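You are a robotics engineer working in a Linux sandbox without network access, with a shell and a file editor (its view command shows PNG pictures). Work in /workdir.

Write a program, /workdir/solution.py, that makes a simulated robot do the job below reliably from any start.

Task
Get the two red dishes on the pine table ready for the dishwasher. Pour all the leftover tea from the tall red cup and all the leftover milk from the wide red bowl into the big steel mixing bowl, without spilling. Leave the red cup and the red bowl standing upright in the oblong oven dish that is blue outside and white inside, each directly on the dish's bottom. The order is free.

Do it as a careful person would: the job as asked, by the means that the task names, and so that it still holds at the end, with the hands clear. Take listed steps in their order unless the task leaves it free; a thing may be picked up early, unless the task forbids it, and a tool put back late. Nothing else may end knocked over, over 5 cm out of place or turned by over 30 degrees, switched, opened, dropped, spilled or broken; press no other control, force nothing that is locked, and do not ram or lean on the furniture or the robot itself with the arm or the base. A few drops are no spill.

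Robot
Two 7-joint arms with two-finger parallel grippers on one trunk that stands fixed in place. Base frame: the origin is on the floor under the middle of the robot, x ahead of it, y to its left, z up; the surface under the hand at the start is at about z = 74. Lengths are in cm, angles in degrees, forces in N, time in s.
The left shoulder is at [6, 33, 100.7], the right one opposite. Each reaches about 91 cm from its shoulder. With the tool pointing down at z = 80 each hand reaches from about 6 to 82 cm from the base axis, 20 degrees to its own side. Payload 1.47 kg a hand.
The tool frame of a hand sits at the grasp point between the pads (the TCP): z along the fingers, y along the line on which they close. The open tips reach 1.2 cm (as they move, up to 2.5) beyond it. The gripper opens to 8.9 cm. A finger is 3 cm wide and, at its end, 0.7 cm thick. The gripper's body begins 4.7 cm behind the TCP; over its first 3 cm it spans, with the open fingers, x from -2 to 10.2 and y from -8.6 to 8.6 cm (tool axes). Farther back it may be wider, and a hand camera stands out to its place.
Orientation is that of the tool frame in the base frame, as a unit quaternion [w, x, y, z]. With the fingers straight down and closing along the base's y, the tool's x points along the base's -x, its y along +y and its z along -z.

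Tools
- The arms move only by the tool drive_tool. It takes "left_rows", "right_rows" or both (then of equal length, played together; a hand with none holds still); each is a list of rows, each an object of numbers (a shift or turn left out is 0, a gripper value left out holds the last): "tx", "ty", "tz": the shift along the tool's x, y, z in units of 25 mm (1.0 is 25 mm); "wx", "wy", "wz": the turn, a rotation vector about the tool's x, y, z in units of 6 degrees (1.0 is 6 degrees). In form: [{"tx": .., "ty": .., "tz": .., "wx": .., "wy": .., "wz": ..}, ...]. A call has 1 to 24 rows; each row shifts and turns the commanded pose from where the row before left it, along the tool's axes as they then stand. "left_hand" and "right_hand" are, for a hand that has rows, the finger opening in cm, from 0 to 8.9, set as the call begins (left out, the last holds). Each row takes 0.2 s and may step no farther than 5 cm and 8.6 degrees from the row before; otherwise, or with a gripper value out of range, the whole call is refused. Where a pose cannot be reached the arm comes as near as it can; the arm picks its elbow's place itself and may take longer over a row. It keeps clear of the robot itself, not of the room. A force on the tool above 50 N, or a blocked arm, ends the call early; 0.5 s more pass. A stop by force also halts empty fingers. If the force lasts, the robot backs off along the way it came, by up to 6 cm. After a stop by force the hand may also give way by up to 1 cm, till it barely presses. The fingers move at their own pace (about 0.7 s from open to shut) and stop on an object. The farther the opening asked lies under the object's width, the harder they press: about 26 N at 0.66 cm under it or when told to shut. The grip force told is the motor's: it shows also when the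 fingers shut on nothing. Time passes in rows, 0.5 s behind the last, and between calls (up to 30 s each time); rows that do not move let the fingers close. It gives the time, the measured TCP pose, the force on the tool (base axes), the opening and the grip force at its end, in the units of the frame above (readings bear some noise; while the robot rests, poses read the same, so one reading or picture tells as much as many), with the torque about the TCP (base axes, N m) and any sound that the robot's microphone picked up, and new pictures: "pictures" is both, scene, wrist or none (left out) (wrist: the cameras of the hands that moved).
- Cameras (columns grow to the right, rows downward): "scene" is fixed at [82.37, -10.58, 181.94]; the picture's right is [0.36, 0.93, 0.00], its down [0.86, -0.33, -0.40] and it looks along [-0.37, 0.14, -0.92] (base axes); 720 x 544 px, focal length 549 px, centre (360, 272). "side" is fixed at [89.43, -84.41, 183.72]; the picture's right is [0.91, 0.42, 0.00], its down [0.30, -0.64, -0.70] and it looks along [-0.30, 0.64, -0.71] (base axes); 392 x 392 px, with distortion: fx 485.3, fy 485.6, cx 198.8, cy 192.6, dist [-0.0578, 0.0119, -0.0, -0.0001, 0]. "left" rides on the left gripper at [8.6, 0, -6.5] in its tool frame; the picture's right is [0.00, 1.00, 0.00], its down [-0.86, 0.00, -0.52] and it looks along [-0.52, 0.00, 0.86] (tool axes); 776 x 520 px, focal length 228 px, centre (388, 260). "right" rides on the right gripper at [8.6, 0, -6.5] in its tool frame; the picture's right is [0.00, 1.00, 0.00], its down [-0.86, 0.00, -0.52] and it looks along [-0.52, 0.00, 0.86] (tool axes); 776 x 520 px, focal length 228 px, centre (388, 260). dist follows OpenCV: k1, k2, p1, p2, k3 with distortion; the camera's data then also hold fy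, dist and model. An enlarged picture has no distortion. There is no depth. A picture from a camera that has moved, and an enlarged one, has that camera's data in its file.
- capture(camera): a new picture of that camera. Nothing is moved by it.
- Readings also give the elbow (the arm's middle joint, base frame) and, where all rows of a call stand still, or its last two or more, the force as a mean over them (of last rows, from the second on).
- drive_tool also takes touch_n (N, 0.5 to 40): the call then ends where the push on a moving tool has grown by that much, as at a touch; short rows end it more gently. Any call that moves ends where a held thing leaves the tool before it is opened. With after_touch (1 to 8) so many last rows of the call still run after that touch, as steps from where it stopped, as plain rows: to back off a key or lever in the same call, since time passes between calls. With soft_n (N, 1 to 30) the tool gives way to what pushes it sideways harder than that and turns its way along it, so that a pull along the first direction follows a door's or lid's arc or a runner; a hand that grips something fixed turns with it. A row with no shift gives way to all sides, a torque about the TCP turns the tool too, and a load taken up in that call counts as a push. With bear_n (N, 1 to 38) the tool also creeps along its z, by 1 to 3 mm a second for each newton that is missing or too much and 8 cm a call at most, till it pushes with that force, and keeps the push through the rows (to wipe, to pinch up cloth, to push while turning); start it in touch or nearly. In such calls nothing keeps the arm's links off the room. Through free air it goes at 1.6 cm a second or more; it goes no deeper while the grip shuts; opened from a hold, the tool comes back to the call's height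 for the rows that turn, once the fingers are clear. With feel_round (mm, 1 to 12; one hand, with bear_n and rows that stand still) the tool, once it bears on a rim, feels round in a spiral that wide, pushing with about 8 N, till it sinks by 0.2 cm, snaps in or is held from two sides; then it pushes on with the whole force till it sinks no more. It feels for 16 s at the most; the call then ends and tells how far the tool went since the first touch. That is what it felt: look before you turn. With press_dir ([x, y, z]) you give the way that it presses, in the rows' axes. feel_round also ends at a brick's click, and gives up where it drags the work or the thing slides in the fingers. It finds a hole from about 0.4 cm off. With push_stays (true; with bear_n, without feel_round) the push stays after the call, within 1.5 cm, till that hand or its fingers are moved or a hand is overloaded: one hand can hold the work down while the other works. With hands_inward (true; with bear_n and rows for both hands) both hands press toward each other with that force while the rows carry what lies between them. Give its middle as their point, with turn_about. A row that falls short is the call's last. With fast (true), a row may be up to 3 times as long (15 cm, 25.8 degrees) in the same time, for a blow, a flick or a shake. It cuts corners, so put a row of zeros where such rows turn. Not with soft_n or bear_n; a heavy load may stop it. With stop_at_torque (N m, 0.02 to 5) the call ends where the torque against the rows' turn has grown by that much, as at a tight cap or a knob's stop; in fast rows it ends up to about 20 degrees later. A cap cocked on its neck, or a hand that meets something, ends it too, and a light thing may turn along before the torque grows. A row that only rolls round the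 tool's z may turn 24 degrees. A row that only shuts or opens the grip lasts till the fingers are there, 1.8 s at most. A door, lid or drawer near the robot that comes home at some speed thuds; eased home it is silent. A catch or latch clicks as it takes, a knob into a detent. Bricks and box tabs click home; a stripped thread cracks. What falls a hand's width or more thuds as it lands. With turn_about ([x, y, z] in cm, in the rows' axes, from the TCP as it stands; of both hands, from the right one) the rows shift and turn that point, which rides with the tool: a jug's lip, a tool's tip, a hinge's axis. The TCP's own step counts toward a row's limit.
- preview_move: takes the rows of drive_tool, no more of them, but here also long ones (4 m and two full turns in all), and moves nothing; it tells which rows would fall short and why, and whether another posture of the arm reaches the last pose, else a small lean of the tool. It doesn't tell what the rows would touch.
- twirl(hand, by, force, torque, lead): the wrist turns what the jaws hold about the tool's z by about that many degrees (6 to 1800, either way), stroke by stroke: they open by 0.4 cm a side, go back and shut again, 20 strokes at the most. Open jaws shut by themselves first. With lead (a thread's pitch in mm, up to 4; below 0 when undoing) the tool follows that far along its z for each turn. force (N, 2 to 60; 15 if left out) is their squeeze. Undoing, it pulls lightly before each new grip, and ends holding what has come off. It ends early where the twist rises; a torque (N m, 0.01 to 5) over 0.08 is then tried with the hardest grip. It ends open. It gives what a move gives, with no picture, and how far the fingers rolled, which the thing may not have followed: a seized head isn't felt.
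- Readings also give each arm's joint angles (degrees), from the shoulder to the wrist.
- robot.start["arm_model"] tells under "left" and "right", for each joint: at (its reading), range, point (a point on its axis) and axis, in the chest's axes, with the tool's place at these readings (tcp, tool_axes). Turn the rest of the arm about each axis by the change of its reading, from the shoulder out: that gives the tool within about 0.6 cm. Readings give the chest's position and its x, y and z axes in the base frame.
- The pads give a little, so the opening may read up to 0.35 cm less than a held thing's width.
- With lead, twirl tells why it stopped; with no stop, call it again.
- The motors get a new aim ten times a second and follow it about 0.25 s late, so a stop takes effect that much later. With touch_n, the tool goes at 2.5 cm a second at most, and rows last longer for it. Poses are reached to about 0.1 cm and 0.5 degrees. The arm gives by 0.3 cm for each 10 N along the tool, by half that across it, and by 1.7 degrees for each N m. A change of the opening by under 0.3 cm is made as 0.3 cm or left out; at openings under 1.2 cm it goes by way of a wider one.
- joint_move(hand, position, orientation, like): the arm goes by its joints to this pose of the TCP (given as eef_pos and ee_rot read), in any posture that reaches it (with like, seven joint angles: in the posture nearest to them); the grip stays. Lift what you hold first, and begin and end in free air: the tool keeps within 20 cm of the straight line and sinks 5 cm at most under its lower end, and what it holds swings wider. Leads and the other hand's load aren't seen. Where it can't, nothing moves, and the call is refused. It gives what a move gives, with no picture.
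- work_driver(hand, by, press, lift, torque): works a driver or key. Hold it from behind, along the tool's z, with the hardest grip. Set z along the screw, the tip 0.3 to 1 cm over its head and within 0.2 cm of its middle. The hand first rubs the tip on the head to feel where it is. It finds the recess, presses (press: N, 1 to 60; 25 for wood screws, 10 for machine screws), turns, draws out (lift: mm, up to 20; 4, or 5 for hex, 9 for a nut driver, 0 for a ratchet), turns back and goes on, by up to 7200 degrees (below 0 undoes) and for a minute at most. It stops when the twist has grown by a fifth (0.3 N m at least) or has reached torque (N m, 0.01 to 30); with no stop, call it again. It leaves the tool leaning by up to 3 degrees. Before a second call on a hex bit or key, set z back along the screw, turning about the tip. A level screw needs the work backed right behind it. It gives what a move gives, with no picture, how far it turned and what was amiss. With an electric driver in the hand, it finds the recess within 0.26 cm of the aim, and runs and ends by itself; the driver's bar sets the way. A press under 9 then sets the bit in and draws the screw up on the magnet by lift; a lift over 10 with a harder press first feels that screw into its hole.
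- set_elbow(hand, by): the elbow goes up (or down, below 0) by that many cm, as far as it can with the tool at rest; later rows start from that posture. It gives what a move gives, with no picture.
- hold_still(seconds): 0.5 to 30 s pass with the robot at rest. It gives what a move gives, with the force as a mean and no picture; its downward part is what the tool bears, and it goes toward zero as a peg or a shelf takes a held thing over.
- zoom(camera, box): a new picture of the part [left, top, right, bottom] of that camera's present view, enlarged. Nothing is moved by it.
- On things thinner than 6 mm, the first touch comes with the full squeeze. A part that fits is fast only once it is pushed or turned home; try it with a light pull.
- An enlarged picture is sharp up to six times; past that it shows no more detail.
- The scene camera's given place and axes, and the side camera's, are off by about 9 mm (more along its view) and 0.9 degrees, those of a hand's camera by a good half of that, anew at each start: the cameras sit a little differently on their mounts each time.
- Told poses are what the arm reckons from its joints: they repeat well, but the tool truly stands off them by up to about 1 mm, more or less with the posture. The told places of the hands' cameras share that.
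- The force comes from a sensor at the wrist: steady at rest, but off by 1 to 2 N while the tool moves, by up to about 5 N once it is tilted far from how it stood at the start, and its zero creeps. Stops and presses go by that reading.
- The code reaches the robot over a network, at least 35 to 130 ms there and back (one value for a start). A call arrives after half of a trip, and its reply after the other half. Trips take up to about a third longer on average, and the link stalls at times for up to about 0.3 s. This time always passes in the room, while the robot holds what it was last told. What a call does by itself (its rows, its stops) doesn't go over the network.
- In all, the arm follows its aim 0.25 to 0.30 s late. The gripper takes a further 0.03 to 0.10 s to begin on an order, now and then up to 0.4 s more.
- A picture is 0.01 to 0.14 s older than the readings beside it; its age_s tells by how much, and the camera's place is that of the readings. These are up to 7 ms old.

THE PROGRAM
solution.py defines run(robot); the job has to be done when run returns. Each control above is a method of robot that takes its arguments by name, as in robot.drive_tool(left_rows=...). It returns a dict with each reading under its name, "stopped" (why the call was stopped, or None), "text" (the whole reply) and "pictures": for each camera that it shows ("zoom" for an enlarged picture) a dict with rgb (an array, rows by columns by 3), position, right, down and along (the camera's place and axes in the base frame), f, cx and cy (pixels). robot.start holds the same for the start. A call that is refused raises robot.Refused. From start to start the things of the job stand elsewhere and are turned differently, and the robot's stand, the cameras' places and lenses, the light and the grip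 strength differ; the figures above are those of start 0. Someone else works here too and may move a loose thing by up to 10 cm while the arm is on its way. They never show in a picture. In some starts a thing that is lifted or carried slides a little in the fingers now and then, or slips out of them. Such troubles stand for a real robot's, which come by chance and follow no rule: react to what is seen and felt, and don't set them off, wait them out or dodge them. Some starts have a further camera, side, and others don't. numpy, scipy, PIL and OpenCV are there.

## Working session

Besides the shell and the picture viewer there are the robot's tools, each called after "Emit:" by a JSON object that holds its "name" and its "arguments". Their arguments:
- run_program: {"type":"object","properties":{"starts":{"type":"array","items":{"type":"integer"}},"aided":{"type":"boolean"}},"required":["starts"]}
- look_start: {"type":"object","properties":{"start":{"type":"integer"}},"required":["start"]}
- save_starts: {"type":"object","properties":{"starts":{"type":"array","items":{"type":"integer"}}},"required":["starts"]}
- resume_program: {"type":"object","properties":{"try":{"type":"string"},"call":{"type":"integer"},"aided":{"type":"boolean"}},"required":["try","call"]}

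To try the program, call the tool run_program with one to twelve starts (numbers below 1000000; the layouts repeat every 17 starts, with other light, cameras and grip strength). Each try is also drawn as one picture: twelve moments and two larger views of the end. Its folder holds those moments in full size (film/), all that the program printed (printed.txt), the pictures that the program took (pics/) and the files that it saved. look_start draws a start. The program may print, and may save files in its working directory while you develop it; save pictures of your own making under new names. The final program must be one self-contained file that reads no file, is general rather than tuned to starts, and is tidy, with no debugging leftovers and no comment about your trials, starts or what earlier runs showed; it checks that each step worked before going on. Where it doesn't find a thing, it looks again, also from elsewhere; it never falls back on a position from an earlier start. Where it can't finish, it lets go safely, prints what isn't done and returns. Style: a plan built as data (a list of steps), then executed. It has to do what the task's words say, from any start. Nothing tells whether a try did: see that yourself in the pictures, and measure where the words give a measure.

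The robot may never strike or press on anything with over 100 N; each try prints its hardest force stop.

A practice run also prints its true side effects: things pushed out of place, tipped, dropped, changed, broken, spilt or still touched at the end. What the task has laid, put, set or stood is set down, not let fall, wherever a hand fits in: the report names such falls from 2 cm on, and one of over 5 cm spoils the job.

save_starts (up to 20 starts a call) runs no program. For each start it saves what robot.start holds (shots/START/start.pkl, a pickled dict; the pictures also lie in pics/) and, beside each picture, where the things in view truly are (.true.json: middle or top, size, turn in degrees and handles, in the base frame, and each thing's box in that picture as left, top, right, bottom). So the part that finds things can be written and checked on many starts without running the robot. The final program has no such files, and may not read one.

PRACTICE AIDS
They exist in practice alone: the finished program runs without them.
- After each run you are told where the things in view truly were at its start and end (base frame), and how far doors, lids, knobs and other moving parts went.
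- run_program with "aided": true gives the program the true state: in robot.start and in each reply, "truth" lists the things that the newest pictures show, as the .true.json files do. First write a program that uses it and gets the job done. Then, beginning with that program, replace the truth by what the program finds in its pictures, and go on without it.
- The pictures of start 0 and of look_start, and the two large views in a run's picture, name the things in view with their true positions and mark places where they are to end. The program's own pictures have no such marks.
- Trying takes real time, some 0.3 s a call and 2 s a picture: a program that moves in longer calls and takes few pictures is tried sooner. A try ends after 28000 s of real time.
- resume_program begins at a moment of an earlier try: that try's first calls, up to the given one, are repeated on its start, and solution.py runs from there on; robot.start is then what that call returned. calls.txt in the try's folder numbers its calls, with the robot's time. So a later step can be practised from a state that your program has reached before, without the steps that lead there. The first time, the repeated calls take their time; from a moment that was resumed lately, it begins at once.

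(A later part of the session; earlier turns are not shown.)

```bash
cd /workdir && sed -n 1,450p solution.py
```

```text
"""Empty the red cup and the red bowl into the steel bowl, then stand both in the oven dish.

Lengths are in cm and angles in degrees. Poses are 4 x 4 matrices in the base frame.
"""
from collections import Counter
from collections.abc import Callable
from contextlib import suppress
from copy import copy
from dataclasses import dataclass, field
from itertools import pairwise, product

import cv2
import numpy as np
from scipy import ndimage
from scipy.spatial.transform import Rotation

# ---------------------------------------------------------------- things

TABLE = 74.0
TRAVEL = TABLE + 17.0  # whatever travels stays above this, clear of all that stands on the table
HOVER = TABLE + 29.0   # an empty hand comes and goes at this height


def grid(*axes):
    return np.stack(np.meshgrid(*axes, indexing="ij"), -1).reshape(-1, len(axes))


def loop(corners, count):
    """Evenly spaced points round a closed line."""
    corners = np.array([*corners, corners[0]], float)
    along = np.r_[0, np.linalg.norm(np.diff(corners, axis=0), axis=1).cumsum()]
    spots = np.linspace(0, along[-1], count, endpoint=False)
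    return np.stack([np.interp(spots, along, values) for values in corners.T], -1)


@dataclass(frozen=True)
class Round:
    """A round vessel, given by the (height, radius) pairs of its outer wall."""
    name: str
    colour: str
    wall: tuple

    @property
    def height(self):
        return self.wall[-1][0]

    @property
    def radius(self):
        return self.wall[-1][1]

    def rings(self, count):
        """Points on the wall in the vessel's own frame, as rings by count by 3."""
        turn = np.linspace(0, 2 * np.pi, count, endpoint=False)
        return np.array([np.c_[r * np.cos(turn), r * np.sin(turn), np.full(count, z)]
                         for z, r in self.wall])

    @property
    def outline(self):
        """The rings at which its colour ends; the outside of steel only mirrors the table."""
        return self.rings(48)[[1, -1] if self.colour == "red" else [-1]]


@dataclass(frozen=True)
class Oblong:
    """An oblong dish: half sizes of its rim and flat bottom, and the reach of its handles."""
    name: str
    colour: str
    height: float
    rim: tuple
    corner: float
    bottom: tuple
    floor: float
    handle: tuple

    @property
    def outline(self):
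        turn = np.radians(np.arange(5, 360, 10))
        out = np.c_[np.cos(turn), np.sin(turn)]
        edge = np.sign(out) * np.subtract(self.rim, self.corner) + self.corner * out
        return loop(np.c_[edge, np.full(len(edge), self.height)], 48)[None]


CUP = Round("red cup", "red", ((0, 2.8), (0.6, 3.1), (3, 3.22), (6, 3.32), (9, 3.42), (12, 3.5), (14.6, 3.58)))
BOWL = Round("red bowl", "red", ((0, 2.6), (0.8, 3.05), (2.2, 3.25), (4, 3.85), (5.6, 4.55), (7.2, 5.35), (8.9, 6.33)))
STEEL = Round("steel bowl", "grey", ((0, 6.0), (4, 10.5), (8, 12.0), (12.5, 13.05)))
DISH = Oblong("oven dish", "white", 6.0, (15.0, 11.0), 3.2, (12.3, 8.4), 0.6, (17.5, 6.0))
THINGS = (STEEL, DISH, BOWL, CUP)
CLUTTER_HEIGHT = 10.5


@dataclass
class World:
    """Where the things stand, and the (x, y, radius) of whatever else lies on the table."""
    poses: dict = field(default_factory=dict)
    clutter: list = field(default_factory=list)

    def in_dish(self, vessel):
        """Whether the vessel's whole foot is on the dish's flat bottom."""
        if vessel not in self.poses or DISH not in self.poses:
            return False
        foot = (inverse(self.poses[DISH]) @ self.poses[vessel])[:3, 3]
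        return oblong_distance(foot, DISH.bottom, 2.0) < -vessel.wall[0][1]

    def moved(self, before, limit):
        """The things that stand off the poses they had before."""
        changes = {thing: apart(at, before[thing]) for thing, at in self.poses.items() if thing in before}
        return [thing for thing, (distance, angle) in changes.items() if distance > limit or angle > 3 * limit]

    def stand(self, thing, at):
        self.poses[thing] = at_height(upright(at), TABLE)
        if thing is not DISH and self.in_dish(thing):
            self.poses[thing][2, 3] += DISH.floor


# ---------------------------------------------------------------- poses

X, Y, Z = np.eye(3)


def pose(position=(0, 0, 0), rotation=np.eye(3)):
    """Poses from positions and rotation matrices; leading axes broadcast."""
    position, rotation = np.asarray(position, float), np.asarray(rotation, float)
    out = np.zeros(np.broadcast_shapes(position.shape[:-1], rotation.shape[:-2]) + (4, 4))
    out[..., :3, :3], out[..., :3, 3], out[..., 3, 3] = rotation, position, 1
    return out


def turn_by(vector):
    """Poses that turn by rotation vectors."""
    vector = np.asarray(vector, float)
    matrix = Rotation.from_rotvec(vector.reshape(-1, 3), degrees=True).as_matrix()
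    return pose(rotation=matrix.reshape(vector.shape[:-1] + (3, 3)))


def turn(axis, angle):
    return turn_by(np.asarray(angle, float)[..., None] * axis)


def rotation_vector(poses):
    vector = Rotation.from_matrix(poses[..., :3, :3].reshape(-1, 3, 3)).as_rotvec(degrees=True)
    return vector.reshape(poses.shape[:-2] + (3,))


def inverse(poses):
    back = np.swapaxes(poses[..., :3, :3], -1, -2)
    return pose(-(back @ poses[..., :3, 3:])[..., 0], back)


def carry(poses, points):
    """Points given in the frames of these poses, in the base frame."""
    return points @ np.swapaxes(poses[..., :3, :3], -1, -2) + poses[..., None, :3, 3]


def length(vectors):
    return np.sqrt(np.einsum("...i,...i", vectors, vectors))


def bearing(vectors):
    return np.degrees(np.arctan2(vectors[..., 1], vectors[..., 0]))


def direction(angle):
    angle = np.radians(angle)
    return np.stack([np.cos(angle), np.sin(angle), np.zeros_like(angle)], -1)


def aim(position, heading, pitch, roll=0):
    """A tool that points along a heading, pitched down; at roll 0 its camera is on top."""
    return pose(position) @ turn(Z, heading) @ turn(Y, 90 + np.asarray(pitch)) @ turn(Z, 180 + np.asarray(roll))


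def at_height(poses, z):
    out = poses.copy()
    out[..., 2, 3] = z
    return out


def lean(poses):
    """How far the z axis of a pose leans from the vertical."""
    return np.degrees(np.arccos(np.clip(poses[..., 2, 2], -1, 1)))


def apart(a, b):
    """The distance and the angle between poses."""
    step = inverse(a) @ b
    return length(step[..., :3, 3]), length(rotation_vector(step))


def between(a, b, shares):
    """Poses on the straight way from a to b, along a new last batch axis."""
    shares = np.asarray(shares)[:, None]
    out = a[..., None, :, :] @ turn_by(rotation_vector(inverse(a) @ b)[..., None, :] * shares)
    out[..., :3, 3] += (b - a)[..., None, :3, 3] * shares
    return out


def route(stops, step=5.0, swing=12.0, eased=False):
    """The way through these stops in short steps, without the first stop."""
    legs = []
    for a, b in pairwise(np.broadcast_arrays(*stops)):
        distance, angle = apart(a, b)
        steps = max(distance.max() / step, angle.max() / swing, 1e-3) * (np.pi / 2 if eased else 1)
        shares = np.linspace(0, 1, int(np.ceil(steps)) + 1)[1:]
        legs.append(between(a, b, (1 - np.cos(np.pi * shares)) / 2 if eased else shares))
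    return np.concatenate(legs, -3)


# ---------------------------------------------------------------- the arms and their room

OPEN, SHUT = 8.9, 0.15   # finger gaps: wide open, and with nothing between them
POLE = (-9.0, 0.0, 3.0)  # x, y and radius of the robot's mast


def hand_balls(opening):
    """Balls (x, y, z, radius) in the tool frame that enclose the hand; the fingers come first."""
    half = opening / 2
    paired = [(0, half + 0.4, 0.6, 1.7), (0, half + 1.0, -2.6, 1.8), (0, 4.2 + half / 2, -6.3, 2.2),
              (0, 2.6, -7.3, 2.7), (0, 2.4, -10.8, 3.6)]
    single = [(8.6, 0, -6.8, 2.6), (5.5, 0, -11, 2.0), (-5.5, 0, -11.5, 3.3), (0, 0, -15, 4.4)]
    return np.array([(x, side * y, z, r) for x, y, z, r in paired for side in (1, -1)] + single)


def column_distance(points, x, y, radius, top):
    side = np.hypot(points[..., 0] - x, points[..., 1] - y) - radius
    above = points[..., 2] - top
    return np.hypot(np.maximum(side, 0), np.maximum(above, 0)) + np.minimum(np.maximum(side, above), 0)


def oblong_distance(points, half, corner):
    """The signed distance, seen from above, to an oblong with round corners."""
    out = np.abs(points[..., :2]) - np.subtract(half, corner)
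    return length(np.maximum(out, 0)) + np.minimum(out.max(-1), 0) - corner


def dish_distance(points, dish):
    local = (points - dish[:3, 3]) @ dish[:3, :3]
    outside = np.minimum(oblong_distance(local, DISH.rim, DISH.corner), oblong_distance(local, DISH.handle, 1.0))
    inside = -oblong_distance(local, np.add(DISH.bottom, 1.0), 2.0)
    return np.hypot(np.maximum(np.maximum(outside, inside), 0), np.maximum(local[..., 2] - DISH.height, 0))


def room(points, world, without):
    """How far points are from the things on the table, but for the one left out."""
    gaps = [column_distance(points, x, y, r, TABLE + CLUTTER_HEIGHT) for x, y, r in world.clutter]
    for thing, at in world.poses.items():
        if thing is DISH:
            gaps.append(dish_distance(points, at))
        elif thing is not without:
            gaps.append(column_distance(points, *at[:2, 3], thing.radius, at[2, 3] + thing.height))
    return np.min(gaps, 0) if gaps else np.full(points.shape[:-1], np.inf)


def penalty(margin, wanted, needed):
    """Nothing at the wanted margin, 1 at the needed one, and endless below it."""
    return np.where(margin < needed, np.inf, np.square(np.maximum(wanted - margin, 0) / (wanted - needed)))


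class Arm:
    """The kinematics of one arm, for many postures at a time."""

    def __init__(self, start, name):
        model = start["arm_model"][name]
        chest = pose(start["chest position"], np.array(start["chest axes"]).T)
        frames = [pose(point, Rotation.align_vectors([axis], [Z])[0].as_matrix())
                  for point, axis in zip(model["point"], model["axis"])]
        frames.append(pose(model["tcp"], Rotation.from_matrix(np.array(model["tool_axes"]).T).as_matrix()))
        self.name = name
        self.side = np.sign(frames[0][1, 3])
        self.links = [chest @ frames[0]] + [inverse(a) @ b for a, b in pairwise(frames)]
        self.zero = np.array(model["at"])
        self.low, self.high = np.array(model["range"]).T
        self.shoulder = self.links[0][:3, 3]
        self.first_sense = self.links[0][2, 2]

    def frames(self, joints):
        """The frames of the seven joints and of the tool."""
        angle = np.radians(joints - self.zero)
        spin = np.tile(np.eye(4), angle.shape + (1, 1))
        spin[..., 0, 0] = spin[..., 1, 1] = np.cos(angle)
        spin[..., 1, 0] = np.sin(angle)
        spin[..., 0, 1] = -spin[..., 1, 0]
        out, frame = [], self.links[0]
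        for i in range(7):
            out.append(frame @ spin[..., i, :, :])
            frame = out[-1] @ self.links[i + 1]
        return np.stack(out + [frame], -3)

    def toward(self, joints, goal, damping=2e-4):
        """One step toward the goal by the least motion of the joints, as the arm itself takes it."""
        frames = self.frames(joints)
        tool, axes = frames[:, 7], frames[:, :7, :3, 2]
        swing = np.cross(axes, tool[:, None, :3, 3] - frames[:, :7, :3, 3]) / 100
        jacobian = np.concatenate([swing, axes], -1)
        error = np.c_[(goal - tool)[:, :3, 3] / 100, np.radians(rotation_vector(goal @ inverse(tool)))]
        square = np.swapaxes(jacobian, 1, 2) @ jacobian + damping * np.eye(6)
        step = np.degrees(jacobian @ np.linalg.solve(square, error[..., None]))[..., 0]
        return joints + step * np.minimum(1, 30 / (np.abs(step).max(1, keepdims=True) + 1e-9))

    def postures(self, goals):
        """Elbow-up postures for the goals, from several first guesses, with each one's goal number."""
        guesses = np.array([(a, 0, -a, 110, b, c, 0) for a, b, c in
                            ((0, 0, 50), (0, 0, -50), (0, 90, 50), (0, -90, 50), (0, 90, -50), (0, -90, -50))], float)
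        index = np.repeat(np.arange(len(goals)), len(guesses))
        joints = np.tile(guesses, (len(goals), 1))
        wrists = carry(goals, np.array([[0, 0, -22.0]]))[index, 0]
        joints[:, 0] += self.first_sense * bearing(wrists - self.shoulder)
        facing = inverse(self.frames(joints)[:, 7]) @ goals[index]
        joints[:, 6] += np.sign(self.links[7][2, 2]) * bearing(facing[:, :3, 0])
        for damping in np.geomspace(3e-2, 2e-4, 16):
            joints = self.toward(joints, goals[index], damping)
        return (joints + 180 - (self.low + self.high) / 2) % 360 - 180 + (self.low + self.high) / 2, index

    def follow(self, joints, paths):
        """The postures in which the arm follows each of these paths."""
        out = []
        for k in range(paths.shape[1]):
            joints = self.toward(self.toward(joints, paths[:, k]), paths[:, k])
            out.append(joints)
        return np.stack(out, 1)

    def balls(self, frames, opening):
        """Centres and radii of balls that enclose the hand and the arm from the elbow on."""
        hand = hand_balls(opening)
        elbow, wrist = frames[..., 3, :3, :], frames[..., 5, :3, :]
        links = [(carry(frames[..., 7, :, :], np.array([[0, 0, z]]))[..., 0, :], 4.6) for z in (-20.0, -25.0)]
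        links += [(joint[..., 3] + side * joint[..., 2], 5.0) for joint in (wrist, elbow) for side in (-5, 5)]
        links += [(wrist[..., 3] + share * (elbow - wrist)[..., 3], 7.0) for share in (0.25, 0.6)]
        centres = np.concatenate([carry(frames[..., 7, :, :], hand[:, :3]), np.stack([c for c, _ in links], -2)], -2)
        return centres, np.r_[hand[:, 3], [r for _, r in links]]

    def cost(self, postures, paths, world, opening, target=None, load=None):
        """How tight and awkward it is to pass through these postures; endless if it can't be done.

        The hand may touch the target. The load is points that ride in the tool frame.
        """
        frames = self.frames(postures)
        distance, angle = apart(frames[:, :, 7], paths)
        centres, radii = self.balls(frames, opening)
        hand = len(hand_balls(opening))
        free = np.minimum(room(centres, world, target), centres[..., 2] - TABLE) - radii
        x, y, z = self.shoulder
        own = np.minimum(column_distance(centres, x, -y, 9.0, z + 38), column_distance(centres, *POLE, np.inf))
        own[..., :hand + 4] = np.minimum(own, column_distance(centres, x, y, 7.0, z + 8))[..., :hand + 4]
        total = (3 * penalty(free[..., :hand].min((1, 2)), 2.0, 0.2)
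                 + 3 * penalty(free[..., hand:].min((1, 2)), 5.0, 1.0)
                 + 3 * penalty((own - radii).min((1, 2)), 7.0, 1.5)
                 + 3 * penalty(np.minimum(postures - self.low, self.high - postures).min((1, 2)), 30, 5)
                 + 3 * penalty(-length(frames[:, :, 5, :3, 3] - self.shoulder).max(1), -58.0, -63.8)
                 + 2 * penalty(length(frames[:, :, 5, :3, 3] - self.shoulder).min(1), 27.0, 17.0)
                 + 2 * penalty(frames[:, :, 3, 2, 3].min(1) - self.shoulder[2], 18.0, -4.0)
                 + 2 * penalty((self.side * frames[:, :, 3, 1, 3]).min(1), 14.0, 2.0)
                 + penalty(-(distance + angle / 3).max(1), -0.3, -1.2)
                 + length(np.diff(postures, axis=1)).sum(1) / 150)
        if load is not None:
            points = carry(paths, load[:, None])
            total += 3 * penalty(room(points, world, target).min((1, 2)), 1.5, 0.2)
        return total

    def try_paths(self, joints, paths, world, opening, target=None, load=None):
        """The costs of following the paths from these postures, and the postures on the way."""
        postures = self.follow(joints, paths)
        return self.cost(postures, paths, world, opening, target, load), postures


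# ---------------------------------------------------------------- ways to hold, pour and set down

@dataclass(frozen=True)
class Handling:
    """How a vessel is handled; grips are (tool pose in the vessel's frame, cost) pairs."""
    grips: tuple
    approach: tuple  # the way back from the grip, in the vessel's frame
    opening: float
    width: tuple     # the least and greatest finger gap of a good hold
    slack: float     # how far it may slide out of the fingers and still be held well
    lips: tuple      # bearings on the rim over which it may be poured
    tilt: float
    spot: float      # how far from the dish's middle it is stood


HANDLING = {
    CUP: Handling(
        grips=tuple((aim((-back, 0, CUP.height - depth), 0, pitch), cost)
                    for pitch, back, depth, cost in ((22, 0.8, 4.4, 0), (35, 0.6, 2.9, 2.0), (50, 0.3, 2.3, 4.0))),
        approach=(-6.5, 0, 3.5), opening=OPEN, width=(6.0, 7.5), slack=2.0, lips=(55, 75), tilt=115, spot=7.3),
    BOWL: Handling(
        grips=tuple((aim((-5.12, 0, 7.0), 0, 62, roll), 0) for roll in (90, -90)),
        approach=(-3.1, 0, 5.8), opening=4.0, width=(SHUT, 1.2), slack=1.8, lips=(50, 68, 85), tilt=105, spot=6.4),
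}
TILT_STEP = 10


@dataclass
class Options:
    """Alternatives side by side: the hold, the tool's path, the postures before and after, the cost."""
    hold: np.ndarray
    path: np.ndarray
    before: np.ndarray
    after: np.ndarray
    cost: np.ndarray
    origin: np.ndarray  # which of the options of the step before each one goes on from

    def __getitem__(self, index):
        return Options(*(value[index] for value in vars(self).values()))

    def __len__(self):
        return len(self.cost)

    def best(self, count, each=None):
        """The cheapest that can be done, with at most so many from each origin."""
        order = np.argsort(self.cost)[:np.isfinite(self.cost).sum()]
        if each:
            rank = np.array([(self.origin[order[:i]] == self.origin[k]).sum() for i, k in enumerate(order)], int)
            order = order[rank < each]
        return self[order[:count]]

    def times(self, *choices):
        """Each option once for every combination of the choices, and the choices beside them."""
        table = np.array(list(product(range(len(self)), *choices)), float).reshape(-1, len(choices) + 1)
        out = self[table[:, 0].astype(int)]
        out.origin = table[:, 0].astype(int)
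        return out, *table[:, 1:].T


def load_of(vessel, holds):
    return carry(inverse(holds), vessel.rings(12)[::3].reshape(-1, 3))


def upright(at):
    """The nearest pose with a vertical z axis."""
    return pose(at[..., :3, 3]) @ turn(Z, bearing(at[..., :3, 0]))


def approach_stops(vessel, at, hold):
    """The tool high over the vessel, just before it, and at its grip."""
    near = at @ pose(HANDLING[vessel].approach) @ hold
    return at_height(near, HOVER), near, at @ hold


def plan_picks(arm, vessel, world):
    how, foot = HANDLING[vessel], world.poses[vessel][:3, 3]
    styles, offsets = np.array(list(product(range(len(how.grips)), range(-105, 106, 15)))).T
    holds = np.array([how.grips[style][0] for style in styles])
    at = pose(foot) @ turn(Z, bearing(foot - arm.shoulder) + offsets)
    high, near, grip = approach_stops(vessel, at, holds)
    joints, index = arm.postures(high)
    path = route([high, high, near, grip, at_height(at, TRAVEL) @ holds])[index]
    cost, postures = arm.try_paths(joints, path, world, how.opening, vessel)
    cost += np.array([how.grips[style][1] for style in styles[index]]) + np.square(joints[:, 2] / 90)
    return Options(holds[index], path, joints, postures[:, -1], cost, index)
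```

Emit:
{"name": "run_program", "arguments": {"starts": [2000,2001,2002,2003,2004,2005,2006,2007,2008,2009,2010,2011], "aided": false}}

```text
start 2000: the program ran to its end; ended at 166 s after 93 calls; force stops 0; side effects: none; picture: runs/018_start2000/film.png
truly, at the start (base frame, cm): red cup middle [75.7, -33.2, 81.3], turned 110.0 degrees; steel mixing bowl middle [81.3, -11.7, 80.2], turned 4.0 degrees; oven dish middle [43.2, -4.4, 77.0], turned -82.0 degrees; red bowl middle [64.4, 29.0, 78.5], turned 118.0 degrees
truly, at the end (base frame, cm): red cup middle [44.1, -11.4, 81.9], turned 179.0 degrees; steel mixing bowl middle [81.3, -11.7, 80.2], turned 4.0 degrees; oven dish middle [43.2, -4.4, 77.0], turned -82.0 degrees; red bowl middle [42.5, 2.1, 79.1], turned 87.0 degrees
all done

start 2001: the program ran to its end; ended at 166 s after 87 calls; force stops 0; side effects: none; picture: runs/018_start2001/film.png
truly, at the start (base frame, cm): red cup middle [38.1, -43.0, 81.3], turned -78.0 degrees; steel mixing bowl middle [73.8, -21.3, 80.2], turned 9.0 degrees; oven dish middle [30.5, -16.3, 77.0], turned -90.0 degrees; red bowl middle [47.4, 13.4, 78.5], turned -14.0 degrees
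truly, at the end (base frame, cm): red cup middle [33.1, -23.9, 81.9], turned -17.0 degrees; steel mixing bowl middle [73.8, -21.3, 80.2], turned 9.0 degrees; oven dish middle [30.5, -16.3, 77.0], turned -90.0 degrees; red bowl middle [30.4, -10.2, 79.1], turned 32.0 degrees
all done

start 2002: the program ran to its end; ended at 166 s after 89 calls; force stops 0; side effects: none; picture: runs/018_start2002/film.png
truly, at the start (base frame, cm): red cup middle [57.6, -36.5, 81.3], turned -119.0 degrees; steel mixing bowl middle [76.2, -11.1, 80.2], turned -92.0 degrees; oven dish middle [30.5, -6.8, 77.0], turned -90.0 degrees; red bowl middle [56.1, 13.0, 78.5], turned 133.0 degrees
truly, at the end (base frame, cm): red cup middle [32.9, -14.0, 81.9], turned -42.0 degrees; steel mixing bowl middle [76.2, -11.1, 80.2], turned -92.0 degrees; oven dish middle [30.5, -6.8, 77.0], turned -90.0 degrees; red bowl middle [30.4, -0.5, 79.1], turned -180.0 degrees
all done

start 2003: the program ran to its end; ended at 166 s after 93 calls; force stops 0; side effects: none; picture: runs/018_start2003/film.png
truly, at the start (base frame, cm): red cup middle [68.8, -34.4, 81.3], turned -150.0 degrees; steel mixing bowl middle [80.4, -13.2, 80.2], turned -86.0 degrees; oven dish middle [34.4, -27.1, 77.0], turned 74.0 degrees; red bowl middle [47.9, 25.1, 78.5], turned 165.0 degrees
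truly, at the end (base frame, cm): red cup middle [34.8, -35.1, 81.9], turned -130.0 degrees; steel mixing bowl middle [80.4, -13.2, 80.2], turned -86.0 degrees; oven dish middle [34.4, -27.1, 77.0], turned 74.0 degrees; red bowl middle [36.3, -20.9, 79.1], turned -175.0 degrees
all done

start 2004: the program ran to its end; ended at 163 s after 89 calls; force stops 0; side effects: none; picture: runs/018_start2004/film.png
truly, at the start (base frame, cm): red cup middle [49.0, -30.3, 81.3], turned -64.0 degrees; steel mixing bowl middle [66.5, -9.1, 80.2], turned 87.0 degrees; oven dish middle [29.5, -12.7, 77.0], turned 83.0 degrees; red bowl middle [65.5, 15.5, 78.5], turned 91.0 degrees
truly, at the end (base frame, cm): red cup middle [27.8, -20.1, 81.9], turned -121.0 degrees; steel mixing bowl middle [66.5, -9.1, 80.2], turned 87.0 degrees; oven dish middle [29.5, -12.7, 77.0], turned 83.0 degrees; red bowl middle [30.9, -5.7, 79.1], turned 112.0 degrees
all done

start 2005: the program ran to its end; ended at 170 s after 88 calls; force stops 0; side effects: none; picture: runs/018_start2005/film.png
truly, at the start (base frame, cm): red cup middle [51.4, -22.6, 81.3], turned 101.0 degrees; steel mixing bowl middle [73.1, -19.2, 80.2], turned 96.0 degrees; oven dish middle [30.5, -8.9, 77.0], turned -90.0 degrees; red bowl middle [54.9, 8.5, 78.5], turned -9.0 degrees
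truly, at the end (base frame, cm): red cup middle [32.9, -15.8, 81.9], turned 146.0 degrees; steel mixing bowl middle [73.1, -19.2, 80.2], turned 96.0 degrees; oven dish middle [30.5, -8.9, 77.0], turned -90.0 degrees; red bowl middle [30.4, -2.4, 79.1], turned 41.0 degrees
all done

start 2006: the program ran to its end; ended at 162 s after 94 calls; force stops 0; side effects: none; picture: runs/018_start2006/film.png
truly, at the start (base frame, cm): red cup middle [61.9, -27.2, 81.3], turned 53.0 degrees; steel mixing bowl middle [73.0, -4.4, 80.2], turned 103.0 degrees; oven dish middle [32.4, -2.4, 77.0], turned 93.0 degrees; red bowl middle [71.9, 20.6, 78.5], turned -98.0 degrees
truly, at the end (base frame, cm): red cup middle [34.5, -9.7, 81.9], turned 127.0 degrees; steel mixing bowl middle [73.0, -4.4, 80.2], turned 103.0 degrees; oven dish middle [32.4, -2.4, 77.0], turned 93.0 degrees; red bowl middle [32.0, 3.8, 79.1], turned -52.0 degrees
all done

start 2007: the program ran to its end; ended at 171 s after 90 calls; force stops 0; side effects: none; picture: runs/018_start2007/film.png
truly, at the start (base frame, cm): red cup middle [36.9, -24.9, 81.3], turned -83.0 degrees; steel mixing bowl middle [72.0, -5.5, 80.2], turned -131.0 degrees; oven dish middle [34.2, 20.5, 77.0], turned -94.0 degrees; red bowl middle [60.1, 22.9, 78.5], turned -7.0 degrees
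truly, at the end (base frame, cm): red cup middle [35.5, 13.6, 81.9], turned -70.0 degrees; steel mixing bowl middle [72.0, -5.5, 80.2], turned -131.0 degrees; oven dish middle [34.2, 20.5, 77.0], turned -94.0 degrees; red bowl middle [34.7, 26.9, 79.1], turned 14.0 degrees
all done

start 2008: the program ran to its end; ended at 178 s after 89 calls; force stops 0; side effects: none; picture: runs/018_start2008/film.png
truly, at the start (base frame, cm): red cup middle [49.7, -21.7, 81.3], turned 5.0 degrees; steel mixing bowl middle [74.0, -27.0, 80.2], turned -110.0 degrees; oven dish middle [31.8, 3.7, 77.0], turned -100.0 degrees; red bowl middle [62.0, 6.4, 78.5], turned 9.0 degrees
truly, at the end (base frame, cm): red cup middle [33.2, -3.9, 81.9], turned 69.0 degrees; steel mixing bowl middle [74.0, -27.0, 80.2], turned -110.0 degrees; oven dish middle [31.8, 3.7, 77.0], turned -100.0 degrees; red bowl middle [33.2, 10.4, 79.1], turned 46.0 degrees
all done

start 2009: the program ran to its end; ended at 209 s after 114 calls; force stops 0; side effects: none; picture: runs/018_start2009/film.png
truly, at the start (base frame, cm): red cup middle [34.1, -40.5, 81.3], turned 22.0 degrees; steel mixing bowl middle [71.5, -26.6, 80.2], turned -74.0 degrees; oven dish middle [34.5, 7.9, 77.0], turned 161.0 degrees; red bowl middle [63.2, 0.8, 78.5], turned 91.0 degrees
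truly, at the end (base frame, cm): red cup middle [26.3, 7.8, 81.9], turned 26.0 degrees; steel mixing bowl middle [71.5, -26.6, 80.2], turned -74.0 degrees; oven dish middle [34.5, 7.9, 77.0], turned 161.0 degrees; red bowl middle [40.6, 5.4, 79.1], turned 79.0 degrees
take the red cup: the red cup has slid in the fingers
all done

start 2010: the program ran to its end; ended at 156 s after 88 calls; force stops 0; side effects: none; picture: runs/018_start2010/film.png
truly, at the start (base frame, cm): red cup middle [55.3, -42.8, 81.3], turned -134.0 degrees; steel mixing bowl middle [70.0, -19.7, 80.2], turned -180.0 degrees; oven dish middle [36.9, 1.1, 77.0], turned -76.0 degrees; red bowl middle [63.5, 3.1, 78.5], turned 102.0 degrees; sponge middle [65.5, 18.3, 75.6]
truly, at the end (base frame, cm): red cup middle [38.7, -5.8, 81.9], turned -79.0 degrees; steel mixing bowl middle [70.0, -19.7, 80.2], turned -180.0 degrees; oven dish middle [36.9, 1.1, 77.0], turned -76.0 degrees; red bowl middle [38.1, 7.5, 79.1], turned 107.0 degrees
all done

start 2011: the program ran to its end; ended at 160 s after 90 calls; force stops 0; side effects: none; picture: runs/018_start2011/film.png
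truly, at the start (base frame, cm): red cup middle [64.6, -40.9, 81.3], turned -50.0 degrees; steel mixing bowl middle [70.0, -18.4, 80.2], turned -180.0 degrees; oven dish middle [27.9, 0.6, 77.0], turned 92.0 degrees; red bowl middle [56.7, 7.9, 78.5], turned -175.0 degrees
truly, at the end (base frame, cm): red cup middle [30.7, -6.2, 81.9], turned 45.0 degrees; steel mixing bowl middle [70.0, -18.4, 80.2], turned -180.0 degrees; oven dish middle [27.9, 0.6, 77.0], turned 92.0 degrees; red bowl middle [27.7, 7.5, 79.1], turned -137.0 degrees
all done
```

View /workdir/runs/018_start2009/film.png

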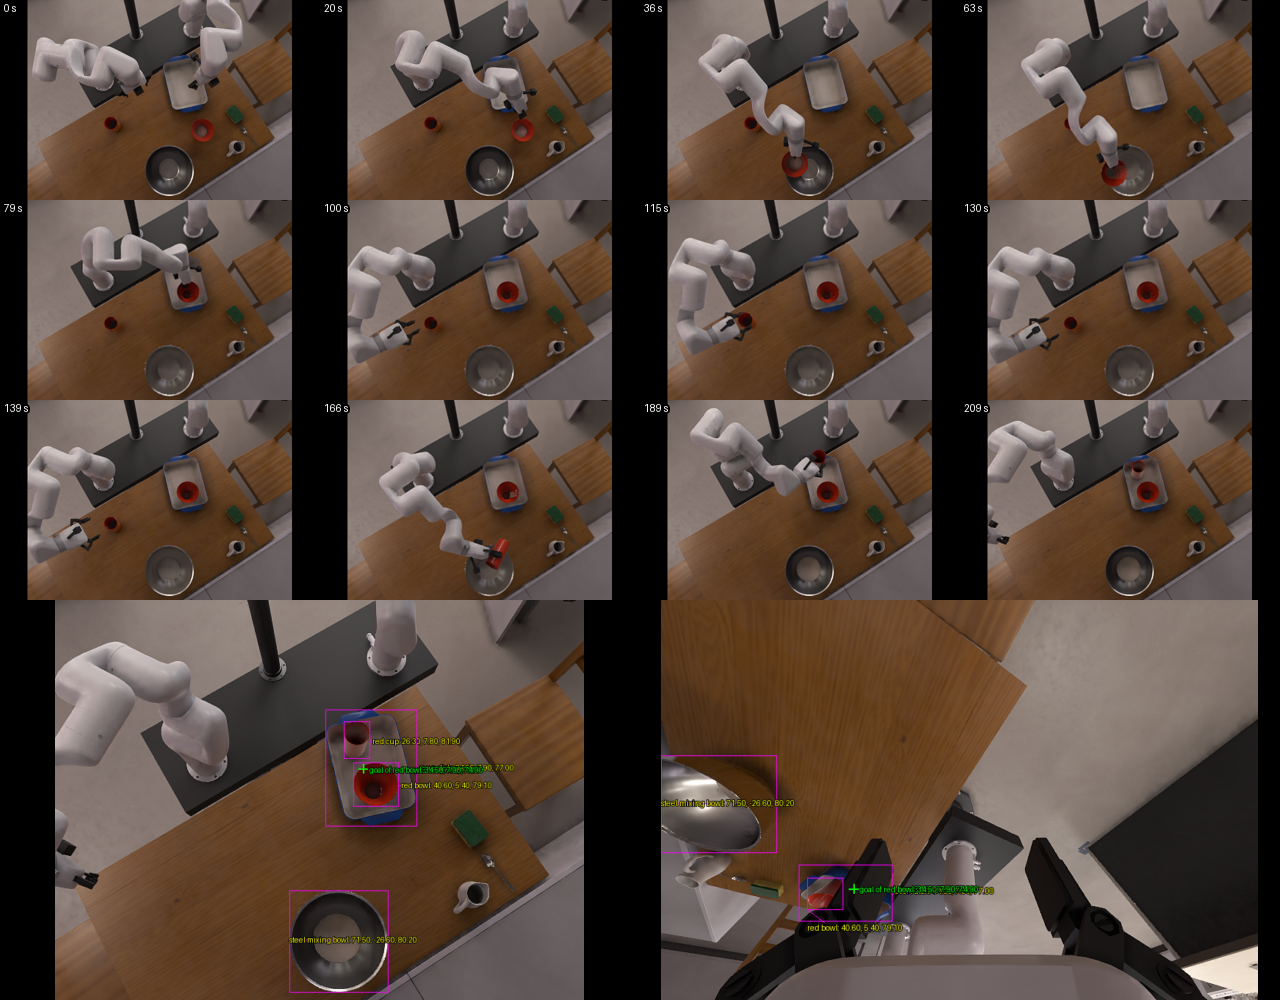

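```bash
cd /workdir && ls runs/018_start2009 runs/018_start2009/film runs/018_start2009/pics | head -120; cat runs/018_start2009/printed.txt; python -c "
from PIL import Image
import glob
for f in sorted(glob.glob('runs/018_start2009/film/*')): print(f, Image.open(f).size)
print(Image.open('runs/018_start2009/film.png').size)"
```

```text
runs/018_start2009:
calls.txt
film
film.png
pics
printed.txt
solution.py

runs/018_start2009/film:
00_0s.png
01_20s.png
02_36s.png
03_63s.png
04_79s.png
05_100s.png
06_115s.png
07_130s.png
08_139s.png
09_166s.png
10_189s.png
11_209s.png

runs/018_start2009/pics:
000_left.json
000_left.png
000_right.json
000_right.png
000_scene.json
000_scene.png
000_side.json
000_side.png
001_scene.json
001_scene.png
007_scene.json
007_scene.png
008_side.json
008_side.png
009_right.json
009_right.png
011_right.json
011_right.png
014_right.json
014_right.png
017_right.json
017_right.png
021_scene.json
021_scene.png
022_right.json
022_right.png
026_right.json
026_right.png
029_right.json
029_right.png
031_right.json
031_right.png
033_right.json
033_right.png
037_right.json
037_right.png
041_right.json
041_right.png
045_scene.json
045_scene.png
046_right.json
046_right.png
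050_right.json
050_right.png
054_right.json
054_right.png
055_scene.json
055_scene.png
060_scene.json
060_scene.png
061_side.json
061_side.png
062_right.json
062_right.png
064_right.json
064_right.png
067_right.json
067_right.png
070_right.json
070_right.png
073_scene.json
073_scene.png
074_side.json
074_side.png
075_right.json
075_right.png
079_right.json
079_right.png
083_scene.json
083_scene.png
084_side.json
084_side.png
089_scene.json
089_scene.png
090_side.json
090_side.png
091_right.json
091_right.png
093_right.json
093_right.png
095_right.json
095_right.png
099_right.json
099_right.png
103_scene.json
103_scene.png
104_side.json
104_side.png
105_right.json
105_right.png
107_right.json
107_right.png
110_right.json
110_right.png
112_right.json
112_right.png
114_right.json
take the red cup: the red cup has slid in the fingers
all done
runs/018_start2009/film/00_0s.png (640, 400)
runs/018_start2009/film/01_20s.png (640, 400)
runs/018_start2009/film/02_36s.png (640, 400)
runs/018_start2009/film/03_63s.png (640, 400)
runs/018_start2009/film/04_79s.png (640, 400)
runs/018_start2009/film/05_100s.png (640, 400)
runs/018_start2009/film/06_115s.png (640, 400)
runs/018_start2009/film/07_130s.png (640, 400)
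runs/018_start2009/film/08_139s.png (640, 400)
runs/018_start2009/film/09_166s.png (640, 400)
runs/018_start2009/film/10_189s.png (640, 400)
runs/018_start2009/film/11_209s.png (640, 400)
(1280, 1000)
```

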